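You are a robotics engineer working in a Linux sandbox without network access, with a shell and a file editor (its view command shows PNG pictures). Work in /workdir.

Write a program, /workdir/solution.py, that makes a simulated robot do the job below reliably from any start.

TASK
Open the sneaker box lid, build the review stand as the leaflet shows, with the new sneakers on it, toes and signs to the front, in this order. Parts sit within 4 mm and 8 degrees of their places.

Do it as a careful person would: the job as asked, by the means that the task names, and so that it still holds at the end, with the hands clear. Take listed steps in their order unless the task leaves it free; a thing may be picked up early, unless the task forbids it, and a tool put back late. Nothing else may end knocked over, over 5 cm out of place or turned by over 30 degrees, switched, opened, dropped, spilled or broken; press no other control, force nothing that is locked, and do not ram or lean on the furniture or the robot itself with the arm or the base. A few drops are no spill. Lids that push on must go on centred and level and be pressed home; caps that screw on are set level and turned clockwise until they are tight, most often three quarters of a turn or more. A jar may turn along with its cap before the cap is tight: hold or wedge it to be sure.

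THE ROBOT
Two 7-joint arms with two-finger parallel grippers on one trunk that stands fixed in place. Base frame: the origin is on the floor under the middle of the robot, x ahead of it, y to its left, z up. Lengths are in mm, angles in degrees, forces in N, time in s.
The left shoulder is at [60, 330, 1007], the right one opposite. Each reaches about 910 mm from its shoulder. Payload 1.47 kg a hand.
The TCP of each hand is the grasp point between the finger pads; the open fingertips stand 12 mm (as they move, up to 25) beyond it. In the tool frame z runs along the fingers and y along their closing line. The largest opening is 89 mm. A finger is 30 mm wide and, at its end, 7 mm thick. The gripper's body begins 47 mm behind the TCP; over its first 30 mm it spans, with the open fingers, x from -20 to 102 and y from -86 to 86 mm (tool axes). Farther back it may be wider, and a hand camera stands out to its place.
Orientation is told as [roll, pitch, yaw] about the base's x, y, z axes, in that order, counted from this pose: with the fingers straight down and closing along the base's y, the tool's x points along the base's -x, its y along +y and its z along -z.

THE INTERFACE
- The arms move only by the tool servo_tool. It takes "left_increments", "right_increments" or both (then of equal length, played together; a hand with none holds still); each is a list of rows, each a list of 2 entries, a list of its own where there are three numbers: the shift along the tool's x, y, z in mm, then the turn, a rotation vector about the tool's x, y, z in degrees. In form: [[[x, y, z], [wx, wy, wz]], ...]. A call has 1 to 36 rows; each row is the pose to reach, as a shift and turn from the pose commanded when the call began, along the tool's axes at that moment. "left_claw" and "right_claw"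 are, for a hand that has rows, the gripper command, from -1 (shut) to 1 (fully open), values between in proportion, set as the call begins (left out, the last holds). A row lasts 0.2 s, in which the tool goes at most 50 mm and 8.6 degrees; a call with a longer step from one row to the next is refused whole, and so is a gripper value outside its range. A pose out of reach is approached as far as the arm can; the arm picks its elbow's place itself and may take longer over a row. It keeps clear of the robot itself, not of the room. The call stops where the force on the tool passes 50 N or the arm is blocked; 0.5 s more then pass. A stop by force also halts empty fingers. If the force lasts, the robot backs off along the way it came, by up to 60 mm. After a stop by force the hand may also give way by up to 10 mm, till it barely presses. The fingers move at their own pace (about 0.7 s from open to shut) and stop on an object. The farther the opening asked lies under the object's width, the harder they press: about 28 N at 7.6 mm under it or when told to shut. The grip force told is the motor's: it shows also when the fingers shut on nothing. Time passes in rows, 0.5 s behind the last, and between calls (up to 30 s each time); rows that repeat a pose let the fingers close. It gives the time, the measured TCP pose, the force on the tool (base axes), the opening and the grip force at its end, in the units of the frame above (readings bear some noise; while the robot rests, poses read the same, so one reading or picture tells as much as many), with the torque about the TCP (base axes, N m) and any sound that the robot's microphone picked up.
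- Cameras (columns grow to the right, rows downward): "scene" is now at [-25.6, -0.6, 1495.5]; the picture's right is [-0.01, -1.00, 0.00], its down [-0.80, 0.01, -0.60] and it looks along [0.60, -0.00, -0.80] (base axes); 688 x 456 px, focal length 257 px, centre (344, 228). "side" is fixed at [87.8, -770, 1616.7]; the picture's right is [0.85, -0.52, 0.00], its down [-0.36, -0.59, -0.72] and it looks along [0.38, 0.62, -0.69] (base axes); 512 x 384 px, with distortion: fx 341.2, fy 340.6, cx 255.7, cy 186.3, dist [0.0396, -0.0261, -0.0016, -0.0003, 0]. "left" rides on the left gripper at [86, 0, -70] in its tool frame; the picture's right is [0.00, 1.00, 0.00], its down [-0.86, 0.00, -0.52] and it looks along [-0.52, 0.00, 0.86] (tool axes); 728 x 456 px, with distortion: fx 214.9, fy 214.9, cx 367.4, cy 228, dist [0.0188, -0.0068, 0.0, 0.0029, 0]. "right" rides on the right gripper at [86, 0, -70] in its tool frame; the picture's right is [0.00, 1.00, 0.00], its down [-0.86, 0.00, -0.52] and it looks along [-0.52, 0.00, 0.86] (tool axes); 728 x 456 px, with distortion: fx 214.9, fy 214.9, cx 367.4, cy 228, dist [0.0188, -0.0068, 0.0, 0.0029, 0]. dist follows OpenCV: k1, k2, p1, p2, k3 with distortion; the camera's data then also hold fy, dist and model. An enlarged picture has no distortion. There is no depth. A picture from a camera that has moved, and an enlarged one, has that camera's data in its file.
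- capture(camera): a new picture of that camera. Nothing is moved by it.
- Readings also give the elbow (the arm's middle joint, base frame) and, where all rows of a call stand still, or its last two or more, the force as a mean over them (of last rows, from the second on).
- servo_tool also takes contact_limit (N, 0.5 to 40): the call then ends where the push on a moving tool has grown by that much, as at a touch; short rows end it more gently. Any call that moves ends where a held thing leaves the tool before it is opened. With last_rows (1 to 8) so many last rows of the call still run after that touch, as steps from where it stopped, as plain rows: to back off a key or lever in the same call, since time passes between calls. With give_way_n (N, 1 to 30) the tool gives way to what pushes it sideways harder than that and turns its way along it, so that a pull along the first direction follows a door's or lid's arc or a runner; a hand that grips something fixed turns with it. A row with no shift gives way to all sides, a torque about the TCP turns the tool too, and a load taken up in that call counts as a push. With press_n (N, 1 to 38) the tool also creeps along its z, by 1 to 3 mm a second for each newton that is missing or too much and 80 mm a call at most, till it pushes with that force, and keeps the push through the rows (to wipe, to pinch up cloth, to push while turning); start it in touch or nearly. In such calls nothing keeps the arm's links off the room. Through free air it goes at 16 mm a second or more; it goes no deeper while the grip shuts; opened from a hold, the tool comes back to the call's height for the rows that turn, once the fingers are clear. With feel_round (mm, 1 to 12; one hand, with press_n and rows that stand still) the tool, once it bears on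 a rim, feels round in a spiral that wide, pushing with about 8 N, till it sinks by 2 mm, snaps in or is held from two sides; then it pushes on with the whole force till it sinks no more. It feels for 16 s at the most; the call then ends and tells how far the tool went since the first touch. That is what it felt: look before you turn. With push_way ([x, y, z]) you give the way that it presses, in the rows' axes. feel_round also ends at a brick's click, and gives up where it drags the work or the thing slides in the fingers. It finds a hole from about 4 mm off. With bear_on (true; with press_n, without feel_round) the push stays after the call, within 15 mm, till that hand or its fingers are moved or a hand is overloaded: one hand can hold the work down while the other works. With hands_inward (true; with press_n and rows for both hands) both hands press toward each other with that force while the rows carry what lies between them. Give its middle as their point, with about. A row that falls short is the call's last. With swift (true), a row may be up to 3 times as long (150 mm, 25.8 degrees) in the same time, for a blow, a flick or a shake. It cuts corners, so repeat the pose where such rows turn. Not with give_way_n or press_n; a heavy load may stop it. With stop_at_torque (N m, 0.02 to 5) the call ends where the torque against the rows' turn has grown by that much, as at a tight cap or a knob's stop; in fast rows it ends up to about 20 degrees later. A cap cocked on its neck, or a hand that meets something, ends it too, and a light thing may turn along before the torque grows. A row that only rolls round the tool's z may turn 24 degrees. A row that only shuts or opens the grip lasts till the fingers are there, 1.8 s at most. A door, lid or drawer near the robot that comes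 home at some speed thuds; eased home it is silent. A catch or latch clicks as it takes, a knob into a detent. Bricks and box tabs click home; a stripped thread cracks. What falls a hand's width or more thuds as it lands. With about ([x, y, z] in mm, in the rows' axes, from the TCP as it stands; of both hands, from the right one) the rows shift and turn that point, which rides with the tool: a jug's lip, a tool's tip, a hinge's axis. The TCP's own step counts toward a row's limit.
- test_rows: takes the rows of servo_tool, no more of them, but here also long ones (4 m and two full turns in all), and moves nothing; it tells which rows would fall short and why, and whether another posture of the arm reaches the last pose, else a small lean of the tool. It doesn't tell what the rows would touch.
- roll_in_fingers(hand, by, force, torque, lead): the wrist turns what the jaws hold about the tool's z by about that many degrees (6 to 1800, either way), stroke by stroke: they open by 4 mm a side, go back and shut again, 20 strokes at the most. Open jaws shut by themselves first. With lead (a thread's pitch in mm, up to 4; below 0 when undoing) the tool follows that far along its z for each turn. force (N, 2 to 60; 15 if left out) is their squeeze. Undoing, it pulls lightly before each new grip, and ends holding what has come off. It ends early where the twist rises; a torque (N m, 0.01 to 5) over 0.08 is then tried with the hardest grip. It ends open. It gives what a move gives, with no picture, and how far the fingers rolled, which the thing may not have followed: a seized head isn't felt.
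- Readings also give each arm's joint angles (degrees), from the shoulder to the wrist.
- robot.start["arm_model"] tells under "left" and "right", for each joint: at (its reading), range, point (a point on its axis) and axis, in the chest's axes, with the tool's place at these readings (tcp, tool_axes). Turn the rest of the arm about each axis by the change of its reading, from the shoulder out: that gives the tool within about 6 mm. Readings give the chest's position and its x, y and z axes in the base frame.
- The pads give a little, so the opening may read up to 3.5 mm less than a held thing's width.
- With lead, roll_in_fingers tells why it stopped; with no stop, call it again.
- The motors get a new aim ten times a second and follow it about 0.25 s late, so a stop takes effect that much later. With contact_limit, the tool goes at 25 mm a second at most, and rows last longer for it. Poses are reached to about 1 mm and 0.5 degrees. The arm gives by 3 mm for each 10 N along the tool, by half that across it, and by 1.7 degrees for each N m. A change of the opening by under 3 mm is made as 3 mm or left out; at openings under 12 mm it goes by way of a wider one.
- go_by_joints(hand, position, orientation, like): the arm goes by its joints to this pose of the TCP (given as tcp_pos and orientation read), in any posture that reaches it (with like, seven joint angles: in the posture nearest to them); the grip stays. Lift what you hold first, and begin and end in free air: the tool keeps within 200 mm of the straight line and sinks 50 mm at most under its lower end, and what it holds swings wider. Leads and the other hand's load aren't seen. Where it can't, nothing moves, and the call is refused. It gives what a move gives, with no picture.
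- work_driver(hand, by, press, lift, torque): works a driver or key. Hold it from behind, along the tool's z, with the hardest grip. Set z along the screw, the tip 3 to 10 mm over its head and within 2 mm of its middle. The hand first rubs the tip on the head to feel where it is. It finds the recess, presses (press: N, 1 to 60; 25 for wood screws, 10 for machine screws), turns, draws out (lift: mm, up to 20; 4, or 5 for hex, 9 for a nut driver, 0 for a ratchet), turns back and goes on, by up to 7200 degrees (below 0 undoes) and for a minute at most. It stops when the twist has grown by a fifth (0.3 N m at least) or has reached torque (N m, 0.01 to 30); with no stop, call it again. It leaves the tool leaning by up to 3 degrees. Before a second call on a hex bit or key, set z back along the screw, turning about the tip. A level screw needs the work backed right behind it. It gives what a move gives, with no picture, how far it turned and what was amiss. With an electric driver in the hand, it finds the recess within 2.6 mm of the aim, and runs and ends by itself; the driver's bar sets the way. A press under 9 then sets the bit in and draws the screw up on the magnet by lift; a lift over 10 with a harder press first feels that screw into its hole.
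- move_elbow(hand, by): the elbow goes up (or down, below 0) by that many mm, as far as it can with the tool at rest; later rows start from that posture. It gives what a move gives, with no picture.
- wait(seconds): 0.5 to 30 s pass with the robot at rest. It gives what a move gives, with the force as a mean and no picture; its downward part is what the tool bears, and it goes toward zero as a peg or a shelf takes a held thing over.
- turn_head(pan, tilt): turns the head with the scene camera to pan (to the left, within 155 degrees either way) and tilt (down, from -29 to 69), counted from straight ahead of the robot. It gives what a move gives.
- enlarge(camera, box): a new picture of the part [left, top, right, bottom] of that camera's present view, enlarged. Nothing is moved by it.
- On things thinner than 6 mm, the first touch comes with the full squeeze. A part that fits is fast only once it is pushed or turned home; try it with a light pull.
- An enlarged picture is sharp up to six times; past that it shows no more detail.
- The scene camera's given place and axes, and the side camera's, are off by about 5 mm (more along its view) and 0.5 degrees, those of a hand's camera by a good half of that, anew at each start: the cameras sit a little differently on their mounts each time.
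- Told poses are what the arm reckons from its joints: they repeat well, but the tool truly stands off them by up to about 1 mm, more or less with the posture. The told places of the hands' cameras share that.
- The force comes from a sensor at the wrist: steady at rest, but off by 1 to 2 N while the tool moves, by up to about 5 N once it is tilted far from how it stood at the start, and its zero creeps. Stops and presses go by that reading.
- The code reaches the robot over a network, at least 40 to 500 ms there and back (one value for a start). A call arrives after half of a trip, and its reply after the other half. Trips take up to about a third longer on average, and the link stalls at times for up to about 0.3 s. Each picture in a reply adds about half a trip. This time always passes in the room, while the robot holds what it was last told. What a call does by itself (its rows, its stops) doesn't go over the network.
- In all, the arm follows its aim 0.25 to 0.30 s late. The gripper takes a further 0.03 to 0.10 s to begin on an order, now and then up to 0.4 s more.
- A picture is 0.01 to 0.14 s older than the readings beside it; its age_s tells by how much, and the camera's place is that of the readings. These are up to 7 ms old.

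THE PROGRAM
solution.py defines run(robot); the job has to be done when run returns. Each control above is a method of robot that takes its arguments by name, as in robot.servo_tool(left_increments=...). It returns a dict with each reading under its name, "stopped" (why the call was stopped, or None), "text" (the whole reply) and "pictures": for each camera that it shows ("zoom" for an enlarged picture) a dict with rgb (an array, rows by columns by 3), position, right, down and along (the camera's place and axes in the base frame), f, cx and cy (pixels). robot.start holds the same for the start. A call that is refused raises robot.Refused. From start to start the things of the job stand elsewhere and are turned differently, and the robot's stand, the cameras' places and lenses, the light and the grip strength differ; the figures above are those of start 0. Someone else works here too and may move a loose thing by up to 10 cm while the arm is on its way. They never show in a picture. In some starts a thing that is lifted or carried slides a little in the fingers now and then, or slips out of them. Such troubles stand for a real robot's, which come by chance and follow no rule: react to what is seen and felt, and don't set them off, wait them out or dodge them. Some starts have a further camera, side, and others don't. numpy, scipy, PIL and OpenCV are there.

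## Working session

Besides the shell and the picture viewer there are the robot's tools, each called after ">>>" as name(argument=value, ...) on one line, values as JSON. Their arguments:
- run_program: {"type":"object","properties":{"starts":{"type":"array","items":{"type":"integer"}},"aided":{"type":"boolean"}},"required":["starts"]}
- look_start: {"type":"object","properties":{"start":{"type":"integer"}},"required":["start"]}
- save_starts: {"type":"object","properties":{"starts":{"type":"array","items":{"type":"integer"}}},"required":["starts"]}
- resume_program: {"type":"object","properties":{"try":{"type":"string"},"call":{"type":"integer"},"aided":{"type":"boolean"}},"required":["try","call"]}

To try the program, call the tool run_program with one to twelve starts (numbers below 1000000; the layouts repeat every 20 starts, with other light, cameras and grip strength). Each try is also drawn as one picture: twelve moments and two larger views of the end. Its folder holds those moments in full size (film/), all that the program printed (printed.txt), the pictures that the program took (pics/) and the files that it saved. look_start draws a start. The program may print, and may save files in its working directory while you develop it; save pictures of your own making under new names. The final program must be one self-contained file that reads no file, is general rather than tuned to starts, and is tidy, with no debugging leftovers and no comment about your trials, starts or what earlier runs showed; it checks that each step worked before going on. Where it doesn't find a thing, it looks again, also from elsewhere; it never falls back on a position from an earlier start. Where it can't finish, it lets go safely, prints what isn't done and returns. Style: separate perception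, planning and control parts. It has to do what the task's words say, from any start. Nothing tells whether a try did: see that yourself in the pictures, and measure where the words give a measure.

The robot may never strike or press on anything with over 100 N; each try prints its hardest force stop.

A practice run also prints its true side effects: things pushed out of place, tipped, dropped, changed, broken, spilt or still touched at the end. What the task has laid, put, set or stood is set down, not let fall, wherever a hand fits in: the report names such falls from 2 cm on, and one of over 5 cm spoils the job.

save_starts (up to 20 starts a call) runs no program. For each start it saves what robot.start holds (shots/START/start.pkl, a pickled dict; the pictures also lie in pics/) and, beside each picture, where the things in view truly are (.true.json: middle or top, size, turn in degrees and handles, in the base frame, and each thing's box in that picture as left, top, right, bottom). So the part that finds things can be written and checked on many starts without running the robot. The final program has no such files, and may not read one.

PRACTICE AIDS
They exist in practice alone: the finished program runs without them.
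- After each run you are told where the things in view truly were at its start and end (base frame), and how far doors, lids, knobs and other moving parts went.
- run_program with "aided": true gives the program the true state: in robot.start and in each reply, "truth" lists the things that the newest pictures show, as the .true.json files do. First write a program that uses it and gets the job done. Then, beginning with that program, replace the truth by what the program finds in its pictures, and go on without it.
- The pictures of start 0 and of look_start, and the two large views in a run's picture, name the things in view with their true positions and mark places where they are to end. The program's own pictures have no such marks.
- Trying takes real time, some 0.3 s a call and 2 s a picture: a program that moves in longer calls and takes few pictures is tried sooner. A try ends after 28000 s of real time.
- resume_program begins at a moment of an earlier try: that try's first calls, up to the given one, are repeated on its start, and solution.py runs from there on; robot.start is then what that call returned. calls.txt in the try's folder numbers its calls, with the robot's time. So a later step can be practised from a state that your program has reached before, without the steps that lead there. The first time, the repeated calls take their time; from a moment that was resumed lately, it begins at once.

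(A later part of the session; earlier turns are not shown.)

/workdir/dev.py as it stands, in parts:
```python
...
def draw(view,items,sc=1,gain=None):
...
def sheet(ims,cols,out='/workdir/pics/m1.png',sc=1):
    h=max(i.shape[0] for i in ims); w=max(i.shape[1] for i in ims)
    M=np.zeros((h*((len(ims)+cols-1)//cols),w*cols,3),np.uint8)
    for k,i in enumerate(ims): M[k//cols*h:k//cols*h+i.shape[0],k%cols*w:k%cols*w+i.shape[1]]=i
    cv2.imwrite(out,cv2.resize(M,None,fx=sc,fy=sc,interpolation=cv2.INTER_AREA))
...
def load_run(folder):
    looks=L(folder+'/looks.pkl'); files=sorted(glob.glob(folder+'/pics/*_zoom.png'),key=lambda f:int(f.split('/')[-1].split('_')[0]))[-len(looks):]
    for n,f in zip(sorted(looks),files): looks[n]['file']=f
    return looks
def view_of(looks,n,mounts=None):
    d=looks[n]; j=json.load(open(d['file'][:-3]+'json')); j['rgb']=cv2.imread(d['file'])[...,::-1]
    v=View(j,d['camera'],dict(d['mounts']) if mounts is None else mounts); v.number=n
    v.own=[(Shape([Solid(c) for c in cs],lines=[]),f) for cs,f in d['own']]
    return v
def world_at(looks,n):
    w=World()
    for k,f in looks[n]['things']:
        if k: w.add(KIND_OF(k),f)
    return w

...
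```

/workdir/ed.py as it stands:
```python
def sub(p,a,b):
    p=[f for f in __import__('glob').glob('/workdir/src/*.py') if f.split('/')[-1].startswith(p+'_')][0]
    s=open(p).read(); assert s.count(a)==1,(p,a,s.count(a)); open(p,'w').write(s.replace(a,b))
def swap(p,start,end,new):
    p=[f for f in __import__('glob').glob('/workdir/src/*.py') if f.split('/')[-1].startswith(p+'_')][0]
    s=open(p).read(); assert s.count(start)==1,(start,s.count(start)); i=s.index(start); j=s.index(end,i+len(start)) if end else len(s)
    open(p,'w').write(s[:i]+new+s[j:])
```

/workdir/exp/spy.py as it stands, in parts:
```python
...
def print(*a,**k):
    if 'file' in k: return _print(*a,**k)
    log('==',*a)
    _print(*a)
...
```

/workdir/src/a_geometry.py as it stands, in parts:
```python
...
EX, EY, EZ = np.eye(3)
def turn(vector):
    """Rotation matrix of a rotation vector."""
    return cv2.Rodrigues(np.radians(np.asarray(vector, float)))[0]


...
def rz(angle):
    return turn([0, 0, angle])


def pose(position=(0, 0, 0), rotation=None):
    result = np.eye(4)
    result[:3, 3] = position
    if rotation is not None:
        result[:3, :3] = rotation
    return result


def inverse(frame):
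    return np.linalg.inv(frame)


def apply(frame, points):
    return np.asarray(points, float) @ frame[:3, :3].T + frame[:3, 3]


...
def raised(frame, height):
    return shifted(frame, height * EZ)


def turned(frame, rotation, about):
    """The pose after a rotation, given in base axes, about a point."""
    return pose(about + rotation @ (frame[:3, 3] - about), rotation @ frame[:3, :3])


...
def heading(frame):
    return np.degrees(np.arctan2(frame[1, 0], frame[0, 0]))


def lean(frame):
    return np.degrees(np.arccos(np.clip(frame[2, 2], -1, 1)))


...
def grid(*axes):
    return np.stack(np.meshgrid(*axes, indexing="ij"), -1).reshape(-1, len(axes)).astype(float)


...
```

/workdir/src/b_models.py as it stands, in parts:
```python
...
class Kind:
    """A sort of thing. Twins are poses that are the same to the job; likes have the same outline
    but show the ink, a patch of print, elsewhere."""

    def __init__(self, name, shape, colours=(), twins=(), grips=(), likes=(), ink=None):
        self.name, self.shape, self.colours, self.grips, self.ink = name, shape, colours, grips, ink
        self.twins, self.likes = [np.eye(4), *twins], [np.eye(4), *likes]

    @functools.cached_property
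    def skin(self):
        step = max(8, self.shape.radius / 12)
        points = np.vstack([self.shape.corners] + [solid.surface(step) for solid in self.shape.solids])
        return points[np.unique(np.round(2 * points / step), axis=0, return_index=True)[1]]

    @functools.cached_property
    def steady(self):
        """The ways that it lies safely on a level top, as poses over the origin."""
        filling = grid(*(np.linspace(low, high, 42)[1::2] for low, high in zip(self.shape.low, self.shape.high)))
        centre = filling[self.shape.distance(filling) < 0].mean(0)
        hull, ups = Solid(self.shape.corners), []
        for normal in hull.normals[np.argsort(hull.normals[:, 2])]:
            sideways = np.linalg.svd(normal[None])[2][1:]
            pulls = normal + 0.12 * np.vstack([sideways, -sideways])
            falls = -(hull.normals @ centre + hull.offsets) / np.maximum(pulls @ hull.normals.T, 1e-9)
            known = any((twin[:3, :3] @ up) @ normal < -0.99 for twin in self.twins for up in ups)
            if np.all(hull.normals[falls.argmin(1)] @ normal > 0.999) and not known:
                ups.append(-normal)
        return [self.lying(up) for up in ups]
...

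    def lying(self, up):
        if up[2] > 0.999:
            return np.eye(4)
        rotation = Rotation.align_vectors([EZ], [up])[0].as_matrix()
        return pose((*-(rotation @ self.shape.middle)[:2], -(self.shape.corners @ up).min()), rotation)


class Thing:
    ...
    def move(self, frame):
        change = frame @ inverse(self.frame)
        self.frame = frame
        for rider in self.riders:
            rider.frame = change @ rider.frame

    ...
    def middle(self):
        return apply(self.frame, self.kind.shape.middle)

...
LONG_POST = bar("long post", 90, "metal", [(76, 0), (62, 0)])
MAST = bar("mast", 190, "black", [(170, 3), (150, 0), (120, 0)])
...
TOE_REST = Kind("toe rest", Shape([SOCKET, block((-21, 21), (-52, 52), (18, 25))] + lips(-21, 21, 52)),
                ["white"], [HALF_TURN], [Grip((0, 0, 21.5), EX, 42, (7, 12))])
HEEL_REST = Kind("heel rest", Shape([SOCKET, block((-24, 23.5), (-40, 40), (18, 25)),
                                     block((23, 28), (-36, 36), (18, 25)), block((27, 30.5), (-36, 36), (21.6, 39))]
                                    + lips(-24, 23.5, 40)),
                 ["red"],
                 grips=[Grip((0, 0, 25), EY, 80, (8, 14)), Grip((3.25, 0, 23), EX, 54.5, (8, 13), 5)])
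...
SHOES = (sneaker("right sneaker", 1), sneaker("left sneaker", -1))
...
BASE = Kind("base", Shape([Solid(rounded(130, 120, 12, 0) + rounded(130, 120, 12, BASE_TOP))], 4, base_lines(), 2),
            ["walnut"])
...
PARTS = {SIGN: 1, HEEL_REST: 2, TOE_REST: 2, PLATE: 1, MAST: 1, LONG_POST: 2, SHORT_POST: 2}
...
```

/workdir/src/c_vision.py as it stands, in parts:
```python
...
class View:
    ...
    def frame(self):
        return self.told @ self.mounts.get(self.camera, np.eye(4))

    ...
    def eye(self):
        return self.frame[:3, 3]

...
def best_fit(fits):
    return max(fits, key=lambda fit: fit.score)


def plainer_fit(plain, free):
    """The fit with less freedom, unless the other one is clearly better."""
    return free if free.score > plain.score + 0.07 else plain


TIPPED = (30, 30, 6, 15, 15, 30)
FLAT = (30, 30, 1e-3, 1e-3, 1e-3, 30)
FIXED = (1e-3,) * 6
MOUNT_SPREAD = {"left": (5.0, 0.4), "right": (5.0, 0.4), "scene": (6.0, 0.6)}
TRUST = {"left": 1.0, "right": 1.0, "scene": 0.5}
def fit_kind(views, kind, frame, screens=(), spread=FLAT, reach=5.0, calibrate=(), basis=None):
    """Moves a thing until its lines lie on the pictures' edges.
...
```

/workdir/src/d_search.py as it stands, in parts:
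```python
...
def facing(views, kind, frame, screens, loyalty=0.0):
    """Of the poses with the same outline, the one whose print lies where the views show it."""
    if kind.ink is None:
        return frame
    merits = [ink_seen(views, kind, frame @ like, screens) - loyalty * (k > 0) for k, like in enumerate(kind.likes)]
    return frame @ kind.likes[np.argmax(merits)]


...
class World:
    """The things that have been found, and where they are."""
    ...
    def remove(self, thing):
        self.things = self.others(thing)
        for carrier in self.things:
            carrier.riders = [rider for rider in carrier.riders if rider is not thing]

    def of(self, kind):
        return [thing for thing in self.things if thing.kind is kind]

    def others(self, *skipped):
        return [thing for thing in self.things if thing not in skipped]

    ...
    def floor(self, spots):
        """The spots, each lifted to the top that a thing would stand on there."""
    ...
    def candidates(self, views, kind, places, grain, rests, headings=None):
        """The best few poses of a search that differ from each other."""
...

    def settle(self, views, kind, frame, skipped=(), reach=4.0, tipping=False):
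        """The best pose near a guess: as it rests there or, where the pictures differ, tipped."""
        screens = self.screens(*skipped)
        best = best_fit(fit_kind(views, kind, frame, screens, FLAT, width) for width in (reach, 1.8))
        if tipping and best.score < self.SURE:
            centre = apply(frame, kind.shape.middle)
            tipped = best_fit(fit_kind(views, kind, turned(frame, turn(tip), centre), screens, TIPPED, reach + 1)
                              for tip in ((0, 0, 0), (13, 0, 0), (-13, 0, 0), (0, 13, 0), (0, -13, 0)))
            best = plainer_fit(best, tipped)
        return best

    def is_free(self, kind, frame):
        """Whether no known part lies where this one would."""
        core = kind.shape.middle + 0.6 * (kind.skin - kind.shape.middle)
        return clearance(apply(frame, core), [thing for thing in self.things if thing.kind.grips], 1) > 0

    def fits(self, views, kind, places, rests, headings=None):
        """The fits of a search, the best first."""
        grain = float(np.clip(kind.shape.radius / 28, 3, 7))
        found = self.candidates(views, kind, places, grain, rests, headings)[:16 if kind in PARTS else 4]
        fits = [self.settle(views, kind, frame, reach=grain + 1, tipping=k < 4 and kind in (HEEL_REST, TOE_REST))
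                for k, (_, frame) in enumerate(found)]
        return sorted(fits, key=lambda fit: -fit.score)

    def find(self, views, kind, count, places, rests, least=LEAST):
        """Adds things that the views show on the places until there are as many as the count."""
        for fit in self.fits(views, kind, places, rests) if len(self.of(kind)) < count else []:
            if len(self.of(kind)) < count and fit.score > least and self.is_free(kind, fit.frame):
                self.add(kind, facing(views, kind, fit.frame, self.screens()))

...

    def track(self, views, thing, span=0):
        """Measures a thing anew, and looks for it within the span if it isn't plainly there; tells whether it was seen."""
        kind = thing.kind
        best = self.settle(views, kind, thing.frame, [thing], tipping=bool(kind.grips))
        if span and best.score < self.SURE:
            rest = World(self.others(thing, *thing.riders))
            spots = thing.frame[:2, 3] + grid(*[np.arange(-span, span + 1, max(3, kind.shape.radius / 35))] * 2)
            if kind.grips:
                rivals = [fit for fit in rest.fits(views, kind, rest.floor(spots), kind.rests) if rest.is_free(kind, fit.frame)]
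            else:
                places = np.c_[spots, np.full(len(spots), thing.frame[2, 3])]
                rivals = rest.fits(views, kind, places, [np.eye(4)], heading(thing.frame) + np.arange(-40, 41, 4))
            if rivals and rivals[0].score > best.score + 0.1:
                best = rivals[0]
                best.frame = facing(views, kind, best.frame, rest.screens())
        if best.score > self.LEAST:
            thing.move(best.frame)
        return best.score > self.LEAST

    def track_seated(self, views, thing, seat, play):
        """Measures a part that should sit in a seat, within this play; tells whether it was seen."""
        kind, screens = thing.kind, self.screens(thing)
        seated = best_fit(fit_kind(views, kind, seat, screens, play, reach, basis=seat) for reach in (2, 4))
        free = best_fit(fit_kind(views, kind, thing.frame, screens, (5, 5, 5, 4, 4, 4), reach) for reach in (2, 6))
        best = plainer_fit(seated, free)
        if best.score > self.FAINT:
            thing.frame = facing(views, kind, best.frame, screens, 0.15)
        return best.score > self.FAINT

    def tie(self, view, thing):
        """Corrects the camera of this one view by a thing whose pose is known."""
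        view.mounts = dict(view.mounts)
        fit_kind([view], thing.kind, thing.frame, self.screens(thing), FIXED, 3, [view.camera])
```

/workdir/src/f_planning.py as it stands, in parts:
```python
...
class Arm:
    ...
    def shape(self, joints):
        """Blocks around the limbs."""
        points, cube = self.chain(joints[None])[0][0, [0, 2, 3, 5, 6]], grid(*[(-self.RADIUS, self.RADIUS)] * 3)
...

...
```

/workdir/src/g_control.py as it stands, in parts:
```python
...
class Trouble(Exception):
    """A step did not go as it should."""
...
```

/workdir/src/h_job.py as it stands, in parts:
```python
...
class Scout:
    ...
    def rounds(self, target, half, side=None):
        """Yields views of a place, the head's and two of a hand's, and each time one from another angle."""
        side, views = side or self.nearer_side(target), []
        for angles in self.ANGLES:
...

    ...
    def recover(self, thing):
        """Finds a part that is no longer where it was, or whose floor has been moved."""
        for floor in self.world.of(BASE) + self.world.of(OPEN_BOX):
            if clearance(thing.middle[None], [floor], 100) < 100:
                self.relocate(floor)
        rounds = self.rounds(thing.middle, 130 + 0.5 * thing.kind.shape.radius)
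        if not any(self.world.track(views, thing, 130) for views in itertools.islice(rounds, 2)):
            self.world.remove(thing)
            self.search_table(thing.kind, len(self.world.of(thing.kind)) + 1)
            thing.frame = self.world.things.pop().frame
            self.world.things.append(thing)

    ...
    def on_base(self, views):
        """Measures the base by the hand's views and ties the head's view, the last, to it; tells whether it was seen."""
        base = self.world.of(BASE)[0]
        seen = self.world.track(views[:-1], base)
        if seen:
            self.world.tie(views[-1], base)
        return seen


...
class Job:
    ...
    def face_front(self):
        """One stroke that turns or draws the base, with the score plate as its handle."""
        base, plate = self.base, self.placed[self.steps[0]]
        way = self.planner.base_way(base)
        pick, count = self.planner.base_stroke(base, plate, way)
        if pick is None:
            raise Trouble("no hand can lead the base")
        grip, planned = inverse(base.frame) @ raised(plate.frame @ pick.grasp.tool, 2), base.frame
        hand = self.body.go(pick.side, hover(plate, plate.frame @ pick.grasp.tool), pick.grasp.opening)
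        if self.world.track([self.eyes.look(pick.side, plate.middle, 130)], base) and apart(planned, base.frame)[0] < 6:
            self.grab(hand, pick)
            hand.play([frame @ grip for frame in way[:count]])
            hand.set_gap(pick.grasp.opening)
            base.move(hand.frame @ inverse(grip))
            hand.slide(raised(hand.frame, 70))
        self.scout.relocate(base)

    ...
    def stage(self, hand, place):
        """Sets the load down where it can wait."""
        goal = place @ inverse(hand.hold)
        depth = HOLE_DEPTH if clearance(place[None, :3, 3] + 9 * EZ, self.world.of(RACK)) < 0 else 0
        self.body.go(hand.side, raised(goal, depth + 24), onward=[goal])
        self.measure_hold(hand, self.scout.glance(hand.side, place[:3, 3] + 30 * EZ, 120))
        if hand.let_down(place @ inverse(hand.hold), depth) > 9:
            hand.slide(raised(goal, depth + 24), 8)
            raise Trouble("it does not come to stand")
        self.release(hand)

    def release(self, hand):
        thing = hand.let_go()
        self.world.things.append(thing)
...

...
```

```bash
cd /workdir && cat exp/spy.py dev.py ed.py b3.sh lg.sh exp/resume.py; cat t5.py
```

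```text
# ---------------- development only
import pickle,time,traceback
np.set_printoptions(precision=1,suppress=True,linewidth=200)
NAMES={'short stand post':SHORT_POST,'long stand post':LONG_POST,'sign mast':MAST,'score plate':PLATE,'toe rest':TOE_REST,'heel rest':HEEL_REST,'title sign':SIGN,'stand base':BASE,'right trail sneaker':SHOES[0],'left trail sneaker':SHOES[1]}
RSHOE,LSHOE=SHOES
KINDS={k:v for k,v in globals().items() if isinstance(v,Kind)}; KNAME={v:k for k,v in KINDS.items()}
class Spy: truth=[]; clock=0; calls=0; fit=None; job=None; log=open('log.txt','w'); looks={}
def log(*a): print(f'{Spy.clock:5.0f} #{Spy.calls}',*a,file=Spy.log,flush=True)
def wrapm(cls,name):
    def deco(f):
        old=getattr(cls,name); setattr(cls,name,lambda *a,**k:f(old,*a,**k))
    return deco
def err(kind,frame):
    c=[t for t in Spy.truth if NAMES.get(t['name']) is kind]
    if not c: return ''
    m=apply(frame,[0,0,44] if kind in SHOES else kind.shape.middle); t=min(c,key=lambda t:np.linalg.norm(t['centre']-m))
    period=360/max(1,len([w for w in kind.twins if w[2,2]>.9]))
    dy=(heading(frame)-(t['yaw']+(180 if kind in SHOES else 90))+period/2)%period-period/2
    return f"ERR{m-t['centre']} yaw{dy:.0f} tilt {lean(frame):.1f}/{t['tilt']}"
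@wrapm(Link,'call')
def _(old,s,name,**k):
    r=old(s,name,**k); Spy.clock=r.get('clock',Spy.clock); Spy.calls+=1
    if r.get('truth'): Spy.truth=r['truth']+[t for t in Spy.truth if Spy.calls-Spy.tcall<2 and t not in r['truth']] if hasattr(Spy,'tcall') else r['truth']; Spy.tcall=Spy.calls
    if name=='test_rows':
        bad=[(q,r[q]) for q in r if 'fall short' in q and r[q]]
        if bad: log('   TEST',str(bad)[:250])
    elif r.get('stopped') or r.get('sound') or name=='go_by_joints' or any('out of reach' in q for q in r): log('   ',name,str(r.get('stopped'))[:110],r.get('sound') or '',[q for q in r if 'out of reach' in q] or '')
    return r
_fit=fit_kind
def fit_kind(*a,**k): Spy.fit=_fit(*a,**k); return Spy.fit
_best=best_fit
def best_fit(f): Spy.fit=_best(f); return Spy.fit
@wrapm(Eyes,'look')
def _(old,s,*a):
    v=old(s,*a); v.number=Spy.calls
    Spy.looks[Spy.calls]=dict(camera=v.camera,mounts=dict(s.mounts),own=[([q.corners for q in sh.solids],f) for sh,f in v.own],things=[(KNAME.get(t.kind),t.frame) for t in Spy.job.world.things],truth=Spy.truth,
        hands={h:(H.frame,H.gap,H.hold,H.load and KNAME[H.load.kind]) for h,H in s.hands.items()})
    pickle.dump(Spy.looks,open('looks.pkl','wb')); return v
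@wrapm(World,'track')
def _(old,s,views,t,*a):
    f=t.frame; r=old(s,views,t,*a); log('  track',t.kind.name,[v.number for v in views],r,f'{Spy.fit.score:.2f} n{Spy.fit.count}',np.array(apart(f,Spy.fit.frame)),err(t.kind,Spy.fit.frame)); return r
@wrapm(World,'fits')
def _(old,s,views,k,*a):
    r=old(s,views,k,*a); log('  fits',k.name,[v.number for v in views],[round(float(f.score),2) for f in r[:5]],r[0].frame[:3,3] if r else ''); return r
@wrapm(World,'add')
def _(old,s,k,f):
    log('  add',k.name,f[:3,3],round(heading(f)),err(k,f)); return old(s,k,f)
@wrapm(Scout,'calibrate')
def _(old,s,side):
    r=old(s,side); m=s.eyes.mounts[side]; log('calibrated',side,f'{Spy.fit.score:.2f}',m[:3,3],turn_vector(m),err(BASE,Spy.fit.frame)); return r
@wrapm(Planner,'next_move')
def _(old,s,*a):
    m,d=old(s,*a); log('MOVE',m and (m.thing.kind.name,m.side,round(m.cost),'direct' if d else f'stage {m.place[:3,3]}',f'tilt {180-lean(m.thing.frame@m.grasp.tool):.0f}>{180-lean(m.place@m.grasp.tool):.0f} w{m.grasp.width} at {m.thing.middle} margin {s.margin}')); return m,d
@wrapm(Hand,'pinch')
def _(old,s,tool,w):
    try: old(s,tool,w)
    finally: log('  pinch',s.gap,s.frame[:3,3]-tool[:3,3],s.reading('joint angles').round())
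@wrapm(Hand,'let_down')
def _(old,s,goal,d):
    Spy.goal=goal; Spy.free=s.reading('wrist_force')
    try: r=old(s,goal,d)
    finally: Spy.goal=None
    log('  let_down',s.frame[:3,3]-goal[:3,3],s.gap); return r
@wrapm(Hand,'play')
def _(old,s,*a,**k):
    r=old(s,*a,**k)
    if getattr(Spy,'goal',None) is not None and k: log('    down','feel' if 'feel_round' in k else '',s.frame[:3,3]-Spy.goal[:3,3],s.reading('wrist_force')-Spy.free)
    return r
@wrapm(Job,'measure_hold')
def _(old,s,h,views):
    a=h.hold; e=err(h.load.kind,h.frame@a); old(s,h,views); d=h.hold@inverse(a)
    log('  hold',[v.number for v in views],f'{Spy.fit.score:.2f} n{Spy.fit.count}',d[:3,3],turn_vector(d),'was',e,'now',err(h.load.kind,h.frame@h.hold))
@wrapm(Job,'track_step')
def _(old,s,views,step,t):
    r=old(s,views,step,t); d=inverse(s.seat_of(step))@t.frame; log('  seated',step.name,[v.number for v in views],r,f'{Spy.plain[0]:.2f}/{Spy.plain[1]:.2f} n{Spy.fit.count}',d[:3,3],turn_vector(d),err(t.kind,t.frame),Spy.ink[-4:] if t.kind.ink is not None else ''); return r
@wrapm(Job,'accept')
def _(old,s,step,t):
    r=old(s,step,t)
    if r: log('== placed',step.name)
    return r
@wrapm(Planner,'route')
def _(old,s,side,a,b,*k):
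    r=old(s,side,a,b,*k)
    if r is None: log('   NO ROUTE',side,a[:3,3],b[:3,3])
    return r
_plainer=plainer_fit
def plainer_fit(a,b): Spy.plain=(a.score,b.score); Spy.fit=_plainer(a,b); return Spy.fit
_ink=ink_seen; Spy.ink=[]
def ink_seen(*a): Spy.ink.append(round(float(_ink(*a)),2)); return Spy.ink[-1]
for _n in ('review','face_front','find_lost','free','open_lid'):
    def _w(old,s,*a,_n=_n): log('TASK',_n); return old(s,*a)
    wrapm(Job,_n)(_w)
@wrapm(Job,'__init__')
def _(old,s,robot): Spy.job=s; Spy.truth=robot.start.get('truth',[]); old(s,robot)
_print=print
def print(*a,**k):
    if 'file' in k: return _print(*a,**k)
    log('==',*a)
    _print(*a)
_run=run
def run(robot):
    try: _run(robot)
    except Exception: log(traceback.format_exc()); raise
    _print('clock',Spy.clock,'calls',Spy.calls,'looks',len(Spy.looks),'cpu',round(time.process_time()))
import glob,pickle,json
SRC=''.join(open(f).read() for f in sorted(glob.glob('/workdir/src/*.py')))
exec(compile(SRC,'/workdir/solution.py','exec'))
np.set_printoptions(precision=2,suppress=True,linewidth=150)
def L(f): return pickle.load(open(f,'rb'))
def draw(view,items,sc=1,gain=None):
    im=view.rgb[...,::-1].copy()
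    if gain: im=cv2.convertScaleAbs(im,alpha=gain)
    im=cv2.resize(im,None,fx=sc,fy=sc,interpolation=cv2.INTER_CUBIC)
    for k,(sh,fr) in enumerate(items):
        P=apply(fr,sh.lines_from(apply(inverse(fr),view.eye))[0])
        for u,v in (view.project(P)+.5)*sc-.5:
            if abs(u)<5000 and abs(v)<5000: cv2.circle(im,(int(u*16),int(v*16)),14,[(0,255,0),(255,255,0),(255,0,255)][k%3],-1,cv2.LINE_AA,4)
    return im
def sheet(ims,cols,out='/workdir/pics/m1.png',sc=1):
    h=max(i.shape[0] for i in ims); w=max(i.shape[1] for i in ims)
    M=np.zeros((h*((len(ims)+cols-1)//cols),w*cols,3),np.uint8)
    for k,i in enumerate(ims): M[k//cols*h:k//cols*h+i.shape[0],k%cols*w:k%cols*w+i.shape[1]]=i
    cv2.imwrite(out,cv2.resize(M,None,fx=sc,fy=sc,interpolation=cv2.INTER_AREA))
def fit_dims(groups,maker,par,free,calibrate=(),stages=(3,2,1.2,.8,.6),viewfree=0.,quiet=False):
    """groups: list of (views, frame); maker(**par)->Shape"""
    par=dict(par); names=list(calibrate); allv=[v for g in groups for v in g[0]]
    for w in stages:
      for it in range(3):
        S=maker(**par); D=[]
        for k in free:
            for e in (1e-3,-1e-3):
                S2=maker(**{**par,k:par[k]+e})
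                if len(S2.points)==len(S.points):
                    from scipy.spatial import cKDTree
                    D.append((S2.points[cKDTree(S2.points).query(S.points)[1]]-S.points)/e); break
            else: D.append(0*S.points)
        n=len(free)+6*len(names); N=n+3*len(allv); A=np.eye(N)*1e-2; b=np.zeros(N); sup=[]
        for i,nm in enumerate(names): A[len(free)+6*i:len(free)+6*i+6,len(free)+6*i:len(free)+6*i+6]+=np.diag([.1]*3+[5]*3)
        A[n:,n:]+=np.eye(N-n)*(1/max(viewfree,1e-3)**2); vi=0
        for views,F in groups:
          for v in views:
            vi+=1; Fv=shifted(F,getattr(v,'off',0))
            t=Trace(v,S,Fv,(),2*w)
            if not len(t.points): continue
            idx=cKDTree(S.points).query(t.points)[1] if free else None
            m,wt=t.pull(Fv,w*.6); bp,bm=t.slopes(Fv,F[:3,3]); J=np.zeros((len(m),N))
            for j,d in enumerate(D): J[:,j]=np.sum(bp[:,:3]*(d[idx]@F[:3,:3].T),1)
            for i,nm in enumerate(names): J[:,len(free)+6*i:len(free)+6*i+6]=bm*(nm==v.camera)
            J[:,n+3*vi-3:n+3*vi]=bp[:,:3]; b[n+3*vi-3:n+3*vi]-=getattr(v,'off',np.zeros(3))/max(viewfree,1e-3)**2
            wt2=wt/(.3*t.scale+.3)**2; A+=J.T@(J*wt2[:,None]); b+=J.T@(wt2*m); sup.append(wt.mean())
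        s=np.linalg.solve(A,b)
        for j,k in enumerate(free): par[k]+=s[j]
        for i,nm in enumerate(names):
            c=s[len(free)+6*i:len(free)+6*i+6]; m=allv[0].mounts; m[nm]=m.get(nm,np.eye(4))@pose(c[:3],turn(c[3:]))
        for i,v in enumerate(allv): v.off=getattr(v,'off',0)+s[n+3*i:n+3*i+3]
    if not quiet: print({k:round(float(par[k]),2) for k in free},np.round(sup,2))
    return par
def load_run(folder):
    looks=L(folder+'/looks.pkl'); files=sorted(glob.glob(folder+'/pics/*_zoom.png'),key=lambda f:int(f.split('/')[-1].split('_')[0]))[-len(looks):]
    for n,f in zip(sorted(looks),files): looks[n]['file']=f
    return looks
def view_of(looks,n,mounts=None):
    d=looks[n]; j=json.load(open(d['file'][:-3]+'json')); j['rgb']=cv2.imread(d['file'])[...,::-1]
    v=View(j,d['camera'],dict(d['mounts']) if mounts is None else mounts); v.number=n
    v.own=[(Shape([Solid(c) for c in cs],lines=[]),f) for cs,f in d['own']]
    return v
def world_at(looks,n):
    w=World()
    for k,f in looks[n]['things']:
        if k: w.add(KIND_OF(k),f)
    return w

def KIND_OF(k): return {'SHOE':SHOES[0],'RSHOE':SHOES[0],'LSHOE':SHOES[1]}.get(k) or globals()[k]
def true_err(truth,name,frame):
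    t=[t for t in truth if t['name'].startswith(name)][0]
    return f"ERR{apply(frame,[0,0,44])-t['centre']} yaw {wrap(heading(frame)-t['yaw']-180):.1f} tilt {lean(frame):.1f}/{t['tilt']}"
def sub(p,a,b):
    p=[f for f in __import__('glob').glob('/workdir/src/*.py') if f.split('/')[-1].startswith(p+'_')][0]
    s=open(p).read(); assert s.count(a)==1,(p,a,s.count(a)); open(p,'w').write(s.replace(a,b))
def swap(p,start,end,new):
    p=[f for f in __import__('glob').glob('/workdir/src/*.py') if f.split('/')[-1].startswith(p+'_')][0]
    s=open(p).read(); assert s.count(start)==1,(start,s.count(start)); i=s.index(start); j=s.index(end,i+len(start)) if end else len(s)
    open(p,'w').write(s[:i]+new+s[j:])
cd /workdir; cat src/*.py exp/spy.py > solution.py; python3 -m pyflakes solution.py 2>/dev/null | grep -v "redefinition\|unused"
# condensed log: lg.sh folder
grep -v "  fits\|  add\|servo_tool stopped in row [0-9]* ([a-z]* hand): \(the force on the tool changed\|it sank\)\|track base.*True 0.[5-9].* \[[0-2]\.\|let_down\|TASK open" $1/log.txt | sed 's/ yaw-\?[01] / /g; s/ tilt [01]\.[0-9]\/[01]//g' | cut -c1-${2:-170}

def restore(robot,folder,call,start):
    """dev: a Job in the state that an earlier try had at a call"""
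    first=pickle.load(open(f'/workdir/shots/{start}/start.pkl','rb')); looks=pickle.load(open(f'/workdir/runs/{folder}/looks.pkl','rb'))
    d=looks[max(n for n in looks if n<=call)]
    class R:
        Refused=robot.Refused
        def __getattr__(s,n): return getattr(robot,n)
    r=R(); r.start=first
    job=Job(r); job.eyes.link.call('wait',seconds=0.5); job.eyes.mounts.update(d['mounts'])
    job.eyes.plain['scene']=View(robot.capture(camera='scene')['pictures']['scene'],'scene',{})
    for k,f in d['things']:
        if k: job.world.things.append(Thing(KINDS[k],f))
    return job
from dev import *
from t11 import thing_of, NAMES
import sys,time
def arms_of(st):
    chest=pose(st['chest position'],np.transpose(st['chest axes'])); return {h:Arm(st['arm_model'][h],chest) for h in('left','right')}
def world_of(s):
    truth=[t for f in glob.glob(f'shots/{s}/pics/*.true.json') for t in json.load(open(f))['things']]
    seen={(t['name'],tuple(t['centre'])):t for t in truth}; W=World()
    W.things=[thing_of(t) for t in seen.values() if t['name'] in NAMES]
    X,Y,_=[t for t in truth if t['name']=='sneaker box lid'][0]['centre']
    for k,x,y,z in((OPEN_BOX,0,11.5,716),(MAT,0,-321,716),(TABLE,0,-321,716),(CLUTTER,0,-321,716),(RACK,0,-321,716),(LEAFLET,259,-241,710),(SHOES[0],0,66,719),(SHOES[1],0,-36,719)): W.add(k,pose((X+x,Y+y,z)))
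    W.add(LID,W.of(OPEN_BOX)[0].frame@pose(HINGE,rx(-LID_OPEN)))
    return W,X,Y
if __name__=='__main__':
  pull=sys.argv[1]=='p'
  for s in map(int,sys.argv[2:]):
    A=arms_of(L(f'shots/{s}/start.pkl')); W,X,Y=world_of(s); P=Planner(A,W); b=W.of(BASE)[0]
    done=[]; o=[]; t0=time.time()
    for st in leaflet_steps():
        for _ in range(7):
            ch=[t for t in W.of(st.kind) if t not in done]
            m,fin=P.next_move(ch,b.frame@st.seat,[t for t in W.things if t.kind in PARTS and t not in done])
            if m is None: o.append(st.kind.name[:4]+':-----'); ch[0].frame=b.frame@st.seat; done.append(ch[0]); b.riders.append(ch[0]); break
            o.append('%s%s:%s%d/%d'%('' if fin else '*',m.thing.kind.name[:4],m.side[0].upper(),m.cost,180-lean(m.place@m.grasp.tool)))
            m.thing.frame=m.place
            if fin: done.append(m.thing); b.riders.append(m.thing); break
        if st.kind is PLATE:
            if abs(heading(b.frame))>20: b.move(pose((X-40,Y-283,716)))
            if pull: b.move(shifted(b.frame,[min(0,max(565,X-45)-b.frame[0,3]),0,0]))
    print(s,b.frame[:2,3].round(),*o,'%.0fs'%(time.time()-t0),flush=True)
```

```bash
cd /workdir && grep -h "refused" runs/02[2-4]*/log.txt | cut -c1-420 | sort | uniq -c | sort -rn | head -5; grep -h "track base" runs/02[34]*/log.txt | awk '{print $(NF>0?1:1), $0}' | sed 's/.*\(True\|False\) /\1 /' | awk '{n=substr($3,2)+0; if (n<110) print}' | cut -c1-110 | head -70; cat t37.py
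```

```text
      1  1230 #580 == trying to set down the mast: the robot refused: it found no way there; nothing moved
      1  1226 #578 == trying to set down the mast: the robot refused: it found no way there; nothing moved
      1  1223 #576 == trying to set down the mast: the robot refused: it found no way there; nothing moved
      1  1219 #574 == trying to set down the mast: the robot refused: it found no way there; nothing moved
      1  1215 #572 == trying to set down the mast: the robot refused: it found no way there; nothing moved
True 0.45 n49 [2.4 0. ] ERR[ 1.2 -2.8  0. ] yaw1 tilt 0.0/0
True 0.63 n41 [1.3 0.3] ERR[-0.7 -0.6  0. ] yaw0 tilt 0.0/0
True 0.52 n55 [0.9 0. ] ERR[-0.7  0.3  0. ] yaw0 tilt 0.0/0
True 0.58 n86 [0.3 0.4] ERR[-1.   0.1  0. ] yaw1 tilt 0.0/0
True 0.52 n51 [1.2 0.1] ERR[-1.   1.3  0. ] yaw1 tilt 0.0/0
True 0.66 n82 [0.7 0.1] ERR[-1.1  1.3 -0. ] yaw0 tilt 0.0/0
True 0.61 n13 [2.8 1.2] ERR[ 1.   0.9 -0. ] yaw-1 tilt 0.0/0
True 0.76 n44 [1.4 0.7] ERR[ 0.6 -0.4 -0. ] yaw-1 tilt 0.0/0
True 0.67 n89 [0.2 0.4] ERR[ 0.4 -0.5 -0. ] yaw-0 tilt 0.0/0
True 0.46 n60 [0.2 0.2] ERR[ 0.5 -0.7 -0. ] yaw-0 tilt 0.0/0
True 0.52 n20 [4.6 1.9] ERR[1.6 3.5 3.1] yaw-1 tilt 0.8/0
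True 0.63 n49 [15.8  8.1] ERR[ -6.3 -15.3   3.1] yaw8 tilt 0.8/0
True 0.51 n21 [12.6  6.6] ERR[ -1.  -26.7   3.1] yaw15 tilt 0.8/0
True 0.45 n14 [6.2 3. ] ERR[ -1.6 -31.9   3.1] yaw18 tilt 0.8/0
False 0.20 n0 [0. 0.] ERR[ -1.6 -31.9   3.1] yaw18 tilt 0.8/0
True 0.60 n48 [1.6 0.1] ERR[ 0.7 -0.8 -0. ] yaw0 tilt 0.0/0
from dev import *
ims=[]
for run,ns,n2,kind,name in (('024_start14',(499,503,504),524,MAST,'sign mast'),('024_start1',(319,323,324),344,LONG_POST,'long stand'),('024_start10',(348,352,353),366,TOE_REST,'toe')):
    looks=load_run('runs/'+run); W=world_at(looks,n2)
    tr=[t for t in looks[n2]['truth'] if t['name'].startswith(name)]; print(tr)
    for n in ns: ims.append(draw(view_of(looks,n),[(t.kind.shape,t.frame) for t in W.of(kind)]))
sheet(ims,3,sc=.75)
```

```bash
cd /workdir && cat > /tmp/p1.py <<'EOF'
from ed import *
sub('a','''def lean(frame):''','''def laid(frame, level):
    """The level pose, slid and turned about the upright to where the frame is."""
    return pose((*frame[:2, 3], level[2, 3]), rz(heading(frame @ inverse(level))) @ level[:3, :3])


def lean(frame):''')
sub('c','''TIPPED = (30, 30, 6, 15, 15, 30)
''','''TIPPED = (30, 30, 8, 15, 15, 30)
''')
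sub('c','''FIXED = (1e-3,) * 6
''','''NUDGED = (1.5, 1.5, 1e-3, 1e-3, 1e-3, 0.4)
FIXED = (1e-3,) * 6
''')
swap('d','''    def settle(self''','''    def is_free''','''    def settle(self, views, kind, frame, skipped=(), reach=4.0, tips=()):
        """The best pose near a guess: as it rests there or, where the pictures differ, tipped by about one of the angles."""
        screens = self.screens(*skipped)
        best = best_fit(fit_kind(views, kind, frame, screens, FLAT, width) for width in (reach, 1.8))
        if tips and best.score < self.SURE + 0.1 * (len(tips) > 2):
            corners = apply(best.frame, kind.shape.corners)
            axes = np.linalg.svd((corners - corners.mean(0)) * [1, 1, 0], full_matrices=False)[2][:2]
            starts = [turned(best.frame, turn(twist), corners.mean(0)) for twist in
                      np.unique([sign * angle * axis + 0.0 for angle in tips for axis in axes for sign in (1, -1)], axis=0)]
            starts = [raised(start, corners[:, 2].min() - apply(start, kind.shape.corners)[:, 2].min()) for start in starts]
            best = plainer_fit(best, best_fit(fit_kind(views, kind, start, screens, TIPPED, reach + 2) for start in starts))
        return best

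''')
EOF
python3 /tmp/p1.py; python3 - <<'EOF'
from dev import *
import time
for run,ns,n2,kind,name in (('024_start14',(499,503,504),524,MAST,'sign mast'),('024_start1',(319,323,324),344,LONG_POST,'long stand'),('024_start10',(348,352,353),366,TOE_REST,'toe')):
    looks=load_run('runs/'+run); W=world_at(looks,ns[-1]); W2=world_at(looks,n2)
    views=[view_of(looks,n) for n in ns]
    tr=[t for t in looks[n2]['truth'] if t['name'].startswith(name)]
    got=W2.of(kind)[-1]; old=W.of(kind)[-1]
    t=min(tr,key=lambda t:np.linalg.norm(t['centre']-got.middle))
    print(run,t['centre'],t['tilt'],'got',got.middle,'old',old.middle)
    rest=World(W.others(old))
    spots=old.frame[:2,3]+grid(*[np.arange(-130,131,3)]*2)
    t0=time.time()
    places=rest.floor(spots); grain=float(np.clip(kind.shape.radius / 28, 3, 7))
    found=rest.candidates(views,kind,places,grain,kind.rests)
    print('cand',time.time()-t0)
    for sc,f in found[:6]:
        t0=time.time()
        a=rest.settle(views,kind,f,reach=grain+1); b=rest.settle(views,kind,f,reach=grain+1,tips=(0,6,14,25))
        print(f'  {sc:.2f} flat {a.score:.2f}',apply(a.frame,kind.shape.middle),f'tip {b.score:.2f}',apply(b.frame,kind.shape.middle),round(lean(b.frame)),f'{time.time()-t0:.1f}s')
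EOF
```

```text
024_start14 [667.0, -498.0, 734.0] 84 got [ 667.88 -498.94  724.  ] old [ 651.99 -464.41  811.22]
cand 1.7335584163665771
  0.72 flat 0.52 [ 667.88 -498.94  724.  ] tip 0.66 [ 668.81 -498.5   733.94] 96 1.1s
  0.48 flat 0.30 [ 716.4  -534.12  724.  ] tip 0.40 [ 709.7  -529.45  738.43] 96 1.2s
  0.48 flat 0.26 [ 629.68 -470.01  724.  ] tip 0.34 [ 633.31 -471.36  729.63] 94 1.2s
  0.41 flat 0.23 [ 692.5  -585.81  724.  ] tip 0.23 [ 692.5  -585.81  724.  ] 90 1.1s
  0.41 flat 0.27 [ 514.73 -597.05  724.  ] tip 0.27 [ 514.73 -597.05  724.  ] 90 1.2s
  0.38 flat 0.28 [ 702.96 -589.03  724.  ] tip 0.28 [ 702.96 -589.03  724.  ] 90 1.2s
024_start1 [700.0, 26.0, 767.0] 0 got [700.19  24.43 770.41] old [700.19  24.43 770.41]
cand 2.59783673286438
  0.53 flat 0.28 [741.5   80.95 724.  ] tip 0.41 [743.69  97.94 718.24] 88 0.7s
  0.50 flat 0.28 [741.39 110.9  724.  ] tip 0.39 [743.78 108.3  723.37] 87 0.6s
  0.49 flat 0.29 [740.93  63.5  724.  ] tip 0.38 [743.53  66.01 722.77] 97 0.6s
  0.48 flat 0.26 [741.45 109.39 724.  ] tip 0.42 [743.61 125.88 718.88] 87 0.6s
  0.47 flat 0.20 [569.93  77.15 750.56] tip 0.51 [567.62  77.32 760.72] 78 0.1s
  0.47 flat 0.20 [569.93 119.15 750.56] tip 0.33 [572.85 127.43 768.42] 64 0.1s
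024_start10 [586.0, -161.0, 732.0] 0 got [ 586.57 -161.81  732.5 ] old [ 598.07 -110.76  732.62]
cand 8.470683336257935
  0.86 flat 0.75 [ 586.57 -161.81  732.5 ] tip 0.75 [ 586.57 -161.81  732.5 ] 0 0.3s
  0.61 flat 0.43 [ 587.87 -162.35  732.5 ] tip 0.54 [ 588.06 -162.53  742.49] 173 1.4s
  0.48 flat 0.31 [ 597.85 -168.51  732.5 ] tip 0.48 [ 592.08 -164.35  738.65] 166 1.4s
  0.47 flat 0.33 [ 597.55 -166.46  732.5 ] tip 0.79 [ 586.75 -161.76  731.52] 1 1.3s
  0.47 flat 0.33 [ 553.36 -147.79  732.5 ] tip 0.40 [ 554.14 -148.24  739.23] 175 1.3s
  0.44 flat 0.32 [ 537.54 -141.18  732.5 ] tip 0.32 [ 537.54 -141.18  732.5 ] 0 1.4s
```

```bash
cd /workdir && python3 - <<'EOF'
from dev import *
import time
for run,ns,n2,kind,name in (('024_start1',(319,323,324),344,LONG_POST,'long stand'),):
    looks=load_run('runs/'+run); W=world_at(looks,ns[-1]); W2=world_at(looks,n2)
    views=[view_of(looks,n) for n in ns]
    print([t.middle for t in W.of(kind)])
    old=W.of(kind)[0] if W.of(kind)[0].middle[1]<-50 else W.of(kind)[-1]
    rest=World(W.others(old))
    spots=old.frame[:2,3]+grid(*[np.arange(-130,131,3)]*2)
    t0=time.time()
    places=rest.floor(spots); grain=float(np.clip(kind.shape.radius / 28, 3, 7))
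    found=rest.candidates(views,kind,places,grain,kind.rests)
    print('cand',time.time()-t0)
    for sc,f in found[:6]:
        t0=time.time()
        a=rest.settle(views,kind,f,reach=grain+1); b=rest.settle(views,kind,f,reach=grain+1,tips=(0,6,14,25))
        print(f'  {sc:.2f} flat {a.score:.2f}',apply(a.frame,kind.shape.middle),f'tip {b.score:.2f}',apply(b.frame,kind.shape.middle),round(lean(b.frame)),f'{time.time()-t0:.1f}s')
EOF
```

```text
[array([ 761.82, -127.97,  757.47]), array([700.19,  24.43, 770.41])]
cand 3.0577523708343506
  0.52 flat 0.30 [ 793.24 -200.32  724.  ] tip 0.40 [ 786.22 -200.24  729.78] 90 1.1s
  0.47 flat 0.26 [ 788.21 -240.86  724.  ] tip 0.47 [ 788.57 -240.61  709.8 ] 90 0.9s
  0.47 flat 0.35 [ 804.62 -166.76  718.  ] tip 0.35 [ 804.62 -166.76  718.  ] 90 1.1s
  0.46 flat 0.24 [743.32  10.62 724.  ] tip 0.24 [743.32  10.62 724.  ] 90 1.0s
  0.46 flat 0.39 [ 731.57 -120.23  724.  ] tip 0.39 [ 731.57 -120.23  724.  ] 90 1.0s
  0.45 flat 0.25 [642.2    1.95 750.56] tip 0.45 [639.54   8.35 744.24] 65 1.0s
```

```bash
cd /workdir && cat > /tmp/p2.py <<'EOF'
from ed import *
sub('b','''    def lying(self, up):''','''    @functools.cached_property
    def leanings(self):
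        """Poses in which it has one side up on something."""
        ups = []
        for rest, axis, angle in itertools.product(self.steady, (EX, EY), (18, -18)):
            up = (turn(angle * axis) @ rest[:3, :3])[2]
            squat = np.ptp(self.shape.corners @ rest[2, :3]) < np.ptp(self.shape.corners @ np.cross(axis, EZ) @ rest[:3, :3].T[:, :] [0] * 0 + 1) if False else True
            if not any((twin[:3, :3] @ known) @ up > 0.99 for twin in self.twins for known in ups):
                ups.append(up)
        return [self.lying(up) for up in ups]

    def lying(self, up):''')
swap('b','''    @functools.cached_property
    def leanings''','''    def lying''','''    @functools.cached_property
    def leanings(self):
        """Poses in which it has one side up on something."""
        ups = []
        for rest, axis, angle in itertools.product(self.steady, (EX, EY), (18, -18)):
            up = (turn(angle * axis) @ rest[:3, :3])[2]
            if not any((twin[:3, :3] @ known) @ up > 0.99 for twin in self.twins for known in ups):
                ups.append(up)
        return [self.lying(up) for up in ups]

''')
swap('d','''    def settle(self''','''    def is_free''','''    def settle(self, views, kind, frame, skipped=(), reach=4.0, tipping=False):
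        """The best pose near a guess: as it rests there or, where the pictures differ, tipped."""
        screens = self.screens(*skipped)
        best = best_fit(fit_kind(views, kind, frame, screens, FLAT, width) for width in (reach, 1.8))
        if not tipping or best.score > self.SURE + 0.05:
            return best

        def lowest(frame):
            return apply(frame, kind.shape.corners)[:, 2].min()

        corners = apply(best.frame, kind.shape.corners)
        axes = np.linalg.svd((corners - corners.mean(0)) * [1, 1, 0], full_matrices=False)[2][:2]
        starts = [best.frame] + [turned(best.frame, turn(angle * axis), corners.mean(0)) for angle in (6, -6, 14, -14) for axis in axes]
        fits = [fit_kind(views, kind, raised(start, lowest(frame) - lowest(start)), screens, TIPPED, reach + 1.5) for start in starts]
        return plainer_fit(best, best_fit([best] + [fit for fit in fits if lowest(fit.frame) > lowest(frame) - 4]))

''')
swap('d','''    def fits(self''','''    def find(self''','''    def fits(self, views, kind, places, rests, headings=None, tipping=False):
        """The fits of a search, the best first."""
        grain = float(np.clip(kind.shape.radius / 28, 3, 7))
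        found = self.candidates(views, kind, places, grain, rests, headings)[:16 if kind in PARTS else 4]
        fits = [self.settle(views, kind, frame, reach=grain + 1, tipping=k < 4 and (tipping or kind in (HEEL_REST, TOE_REST)))
                for k, (_, frame) in enumerate(found)]
        return sorted(fits, key=lambda fit: -fit.score)

''')
swap('d','''    def track(self''','''    def track_seated''','''    def seek(self, views, kind, frame, span):
        """Fits within the span of where a thing was; a part may have fallen, and lean on something."""
        spots = frame[:2, 3] + grid(*[np.arange(-span, span + 1, max(3, kind.shape.radius / 35))] * 2)
        if not kind.grips:
            places = np.c_[spots, np.full(len(spots), frame[2, 3])]
            return self.fits(views, kind, places, [np.eye(4)], heading(frame) + np.arange(-40, 41, 4))
        fits = []
        for rests in (kind.rests, kind.leanings):
            if not any(fit.score > self.SURE for fit in fits):
                fits += [fit for fit in self.fits(views, kind, self.floor(spots), rests, tipping=True) if self.is_free(kind, fit.frame)]
        return fits

    def track(self, views, thing, span=0, least=LEAST):
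        """Measures a thing anew, and looks for it within the span if it isn't plainly there; tells whether it was seen."""
        kind = thing.kind
        best = self.settle(views, kind, thing.frame, [thing], tipping=bool(kind.grips))
        if span and best.score < self.SURE:
            rest = World(self.others(thing, *thing.riders))
            rival = best_fit([best] + rest.seek(views, kind, thing.frame, span))
            if rival.score > best.score + 0.1:
                best = rival
                best.frame = facing(views, kind, best.frame, rest.screens())
        if best.score > least:
            thing.move(best.frame)
        return best.score > least

    def confirm(self, views, thing):
        """Measures a large thing that should hardly have moved, and of which little may show; tells whether it was seen."""
        best = fit_kind(views, thing.kind, thing.frame, self.screens(thing), NUDGED, 3)
        if best.count >= 100:
            best = plainer_fit(best, self.settle(views, thing.kind, thing.frame, [thing]))
        seen = best.count >= 40 and best.score > self.LEAST + 0.05
        if seen:
            thing.move(best.frame)
        return seen

''')
swap('d','''    def tie(self''',None,'''    def tie(self, view, thing):
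        """Corrects the camera of this one view by a thing whose pose is known; tells whether it shows there."""
        mounts, view.mounts = view.mounts, dict(view.mounts)
        fit = fit_kind([view], thing.kind, thing.frame, self.screens(thing), FIXED, 3, [view.camera])
        if fit.count < 40 or fit.score < self.LEAST:
            view.mounts = mounts
        return view.mounts is not mounts
''')
swap('h','''        rounds = self.rounds(thing.middle, 130 + 0.5''','''            self.world.remove(thing)''','''        rounds = self.rounds(thing.middle, 130 + 0.5 * thing.kind.shape.radius)
        if not any(self.world.track(next(rounds), thing, 130, least) for least in (0.56, 0.52, 0.47)):
''')
swap('h','''        """Measures the base by the hand's views''','''

# =====''','''        """Measures the base by the hand's views and ties the head's view, the last, to it; tells whether it was seen."""
        base = self.world.of(BASE)[0]
        return any([self.world.confirm(views[:-1], base), self.world.tie(views[-1], base)])
''')
sub('h','''            base.move(hand.frame @ inverse(grip))''','''            base.move(laid(hand.frame @ inverse(grip), planned))''')
sub('h','''            raise Trouble("it does not come to stand")
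        self.release(hand)
''','''            raise Trouble("it does not come to stand")
        thing = hand.load
        self.release(hand)
        thing.frame = laid(thing.frame, place)
''')
EOF
python3 /tmp/p2.py; python3 - <<'EOF'
from dev import *
import time
for k in list(PARTS)+[SHOES[0]]: print(k.name,len(k.rests),len(k.leanings),[round(lean(r)) for r in k.rests])
for run,ns,kind in (('024_start1',(319,323,324),LONG_POST),('024_start14',(499,503,504),MAST),('024_start10',(348,352,353),TOE_REST)):
    looks=load_run('runs/'+run); W=world_at(looks,ns[-1])
    views=[view_of(looks,n) for n in ns]
    old=W.things[-1]
    t0=time.time()
    fits=World(W.others(old)).seek(views,kind,old.frame,130)
    print(old.kind.name,time.time()-t0)
    for f in sorted(fits,key=lambda f:-f.score)[:4]: print('  ',round(f.score,2),apply(f.frame,kind.shape.middle),round(lean(f.frame)))
EOF
```

```text
title sign 3 12 [0, 101, 101]
heel rest 5 20 [0, 52, 61, 111, 173]
toe rest 3 8 [0, 69, 180]
score plate 3 8 [0, 90, 90]
mast 2 2 [0, 90]
long post 2 3 [0, 90]
short post 2 3 [0, 90]
right sneaker 4 16 [0, 95, 98, 164]
long post 13.534847497940063
   0.51 [567.15  77.27 762.76] 103
   0.49 [570.72  77.2  757.12] 84
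   0.41 [627.82  78.53 750.56] 90
   0.4 [743.89 108.63 724.71] 86
mast 6.0983240604400635
   0.67 [ 668.84 -498.53  733.69] 96
   0.4 [ 712.95 -531.87  738.3 ] 95
   0.28 [ 702.96 -589.03  724.  ] 90
   0.27 [ 766.66 -440.73  811.  ] 0
toe rest 13.376485824584961
   0.78 [ 586.76 -161.78  731.5 ] 1
   0.75 [ 586.57 -161.81  732.5 ] 0
   0.54 [ 588.06 -162.53  742.5 ] 173
   0.47 [ 591.6  -163.97  740.94] 179
```

```bash
cd /workdir && python3 - <<'EOF'
from dev import *
import time
looks=load_run('runs/024_start1')
print([ (n,looks[n]['camera']) for n in looks if 300<n<350])
for ns in ((319,323,324),):
    kind=LONG_POST;W=world_at(looks,ns[-1])
    views=[view_of(looks,n) for n in ns]
    old=min(W.of(kind),key=lambda t:t.middle[1])
    t0=time.time()
    fits=World(W.others(old)).seek(views,kind,old.frame,130)
    print(old.kind.name,old.middle,time.time()-t0)
    fits=sorted(fits,key=lambda f:-f.score)
    for f in fits[:4]: print('  ',round(f.score,2),apply(f.frame,kind.shape.middle),round(lean(f.frame)))
    ims=[draw(v,[(kind.shape,fits[0].frame)]) for v in views]
    sheet(ims,3,sc=.75)
EOF
grep -n "#31[0-9] \|#32[0-9] " runs/024_start1/log.txt | cut -c1-170
```

```text
[(302, 'right'), (303, 'scene'), (307, 'right'), (311, 'right'), (312, 'scene'), (316, 'right'), (319, 'right'), (323, 'right'), (324, 'scene'), (328, 'right'), (335, 'right'), (336, 'scene'), (344, 'right'), (347, 'right')]
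long post [ 761.82 -127.97  757.47] 20.357137441635132
   0.63 [ 737.17 -142.61  737.05] 72
   0.49 [ 739.91 -146.97  724.  ] 90
   0.41 [ 787.32 -199.14  730.81] 90
   0.41 [849.39 -78.78 718.  ] 90
205:  639 #312   track base [307, 311] True 0.69 n428 [1.2 0.1] ERR[-0.  -2.2  2.6] yaw1 tilt 0.7/0
206:  639 #312   seated rear long post [307, 311, 312] True 0.49/0.55 n374 [ 0.3 -0.1  0. ] [-0.6  1.   0.5] ERR[ 0.2 -1.6  3.4] yaw0 tilt 0.5/0 
207:  639 #312 == placed rear long post
208:  639 #312 MOVE ('long post', 'right', 13, 'direct', 'tilt 20>30 w16 at [ 761.8 -128.   757.5] margin 2.5')
209:  644 #316   track long post [316] False 0.27 n44 [3.8 8.5] ERR[14.  14.8 -2.5] yaw9 tilt 27.7/22
210:  644 #316 TASK find_lost
211:  655 #324   fits long post [319, 323, 324] [0.49, 0.41, 0.39, 0.35, 0.33] [ 784.7 -151.4  724. ]
212:  655 #324   track long post [319, 323, 324] True 0.26 n439 [116.6 114.1] ERR[ 51.7  35.2 -43. ] yaw16 tilt 90.0/0
213:  655 #324 MOVE ('title sign', 'right', 0, 'stage [ 535.4 -300.   716. ]', 'tilt 0>0 w8 at [ 700.4 -173.8  749.5] margin 2.5')
214:  667 #328   track title sign [328] True 0.83 n207 [3.4 8. ] ERR[ 0.2 -0.1  0.4] yaw0 tilt 0.7/0
```

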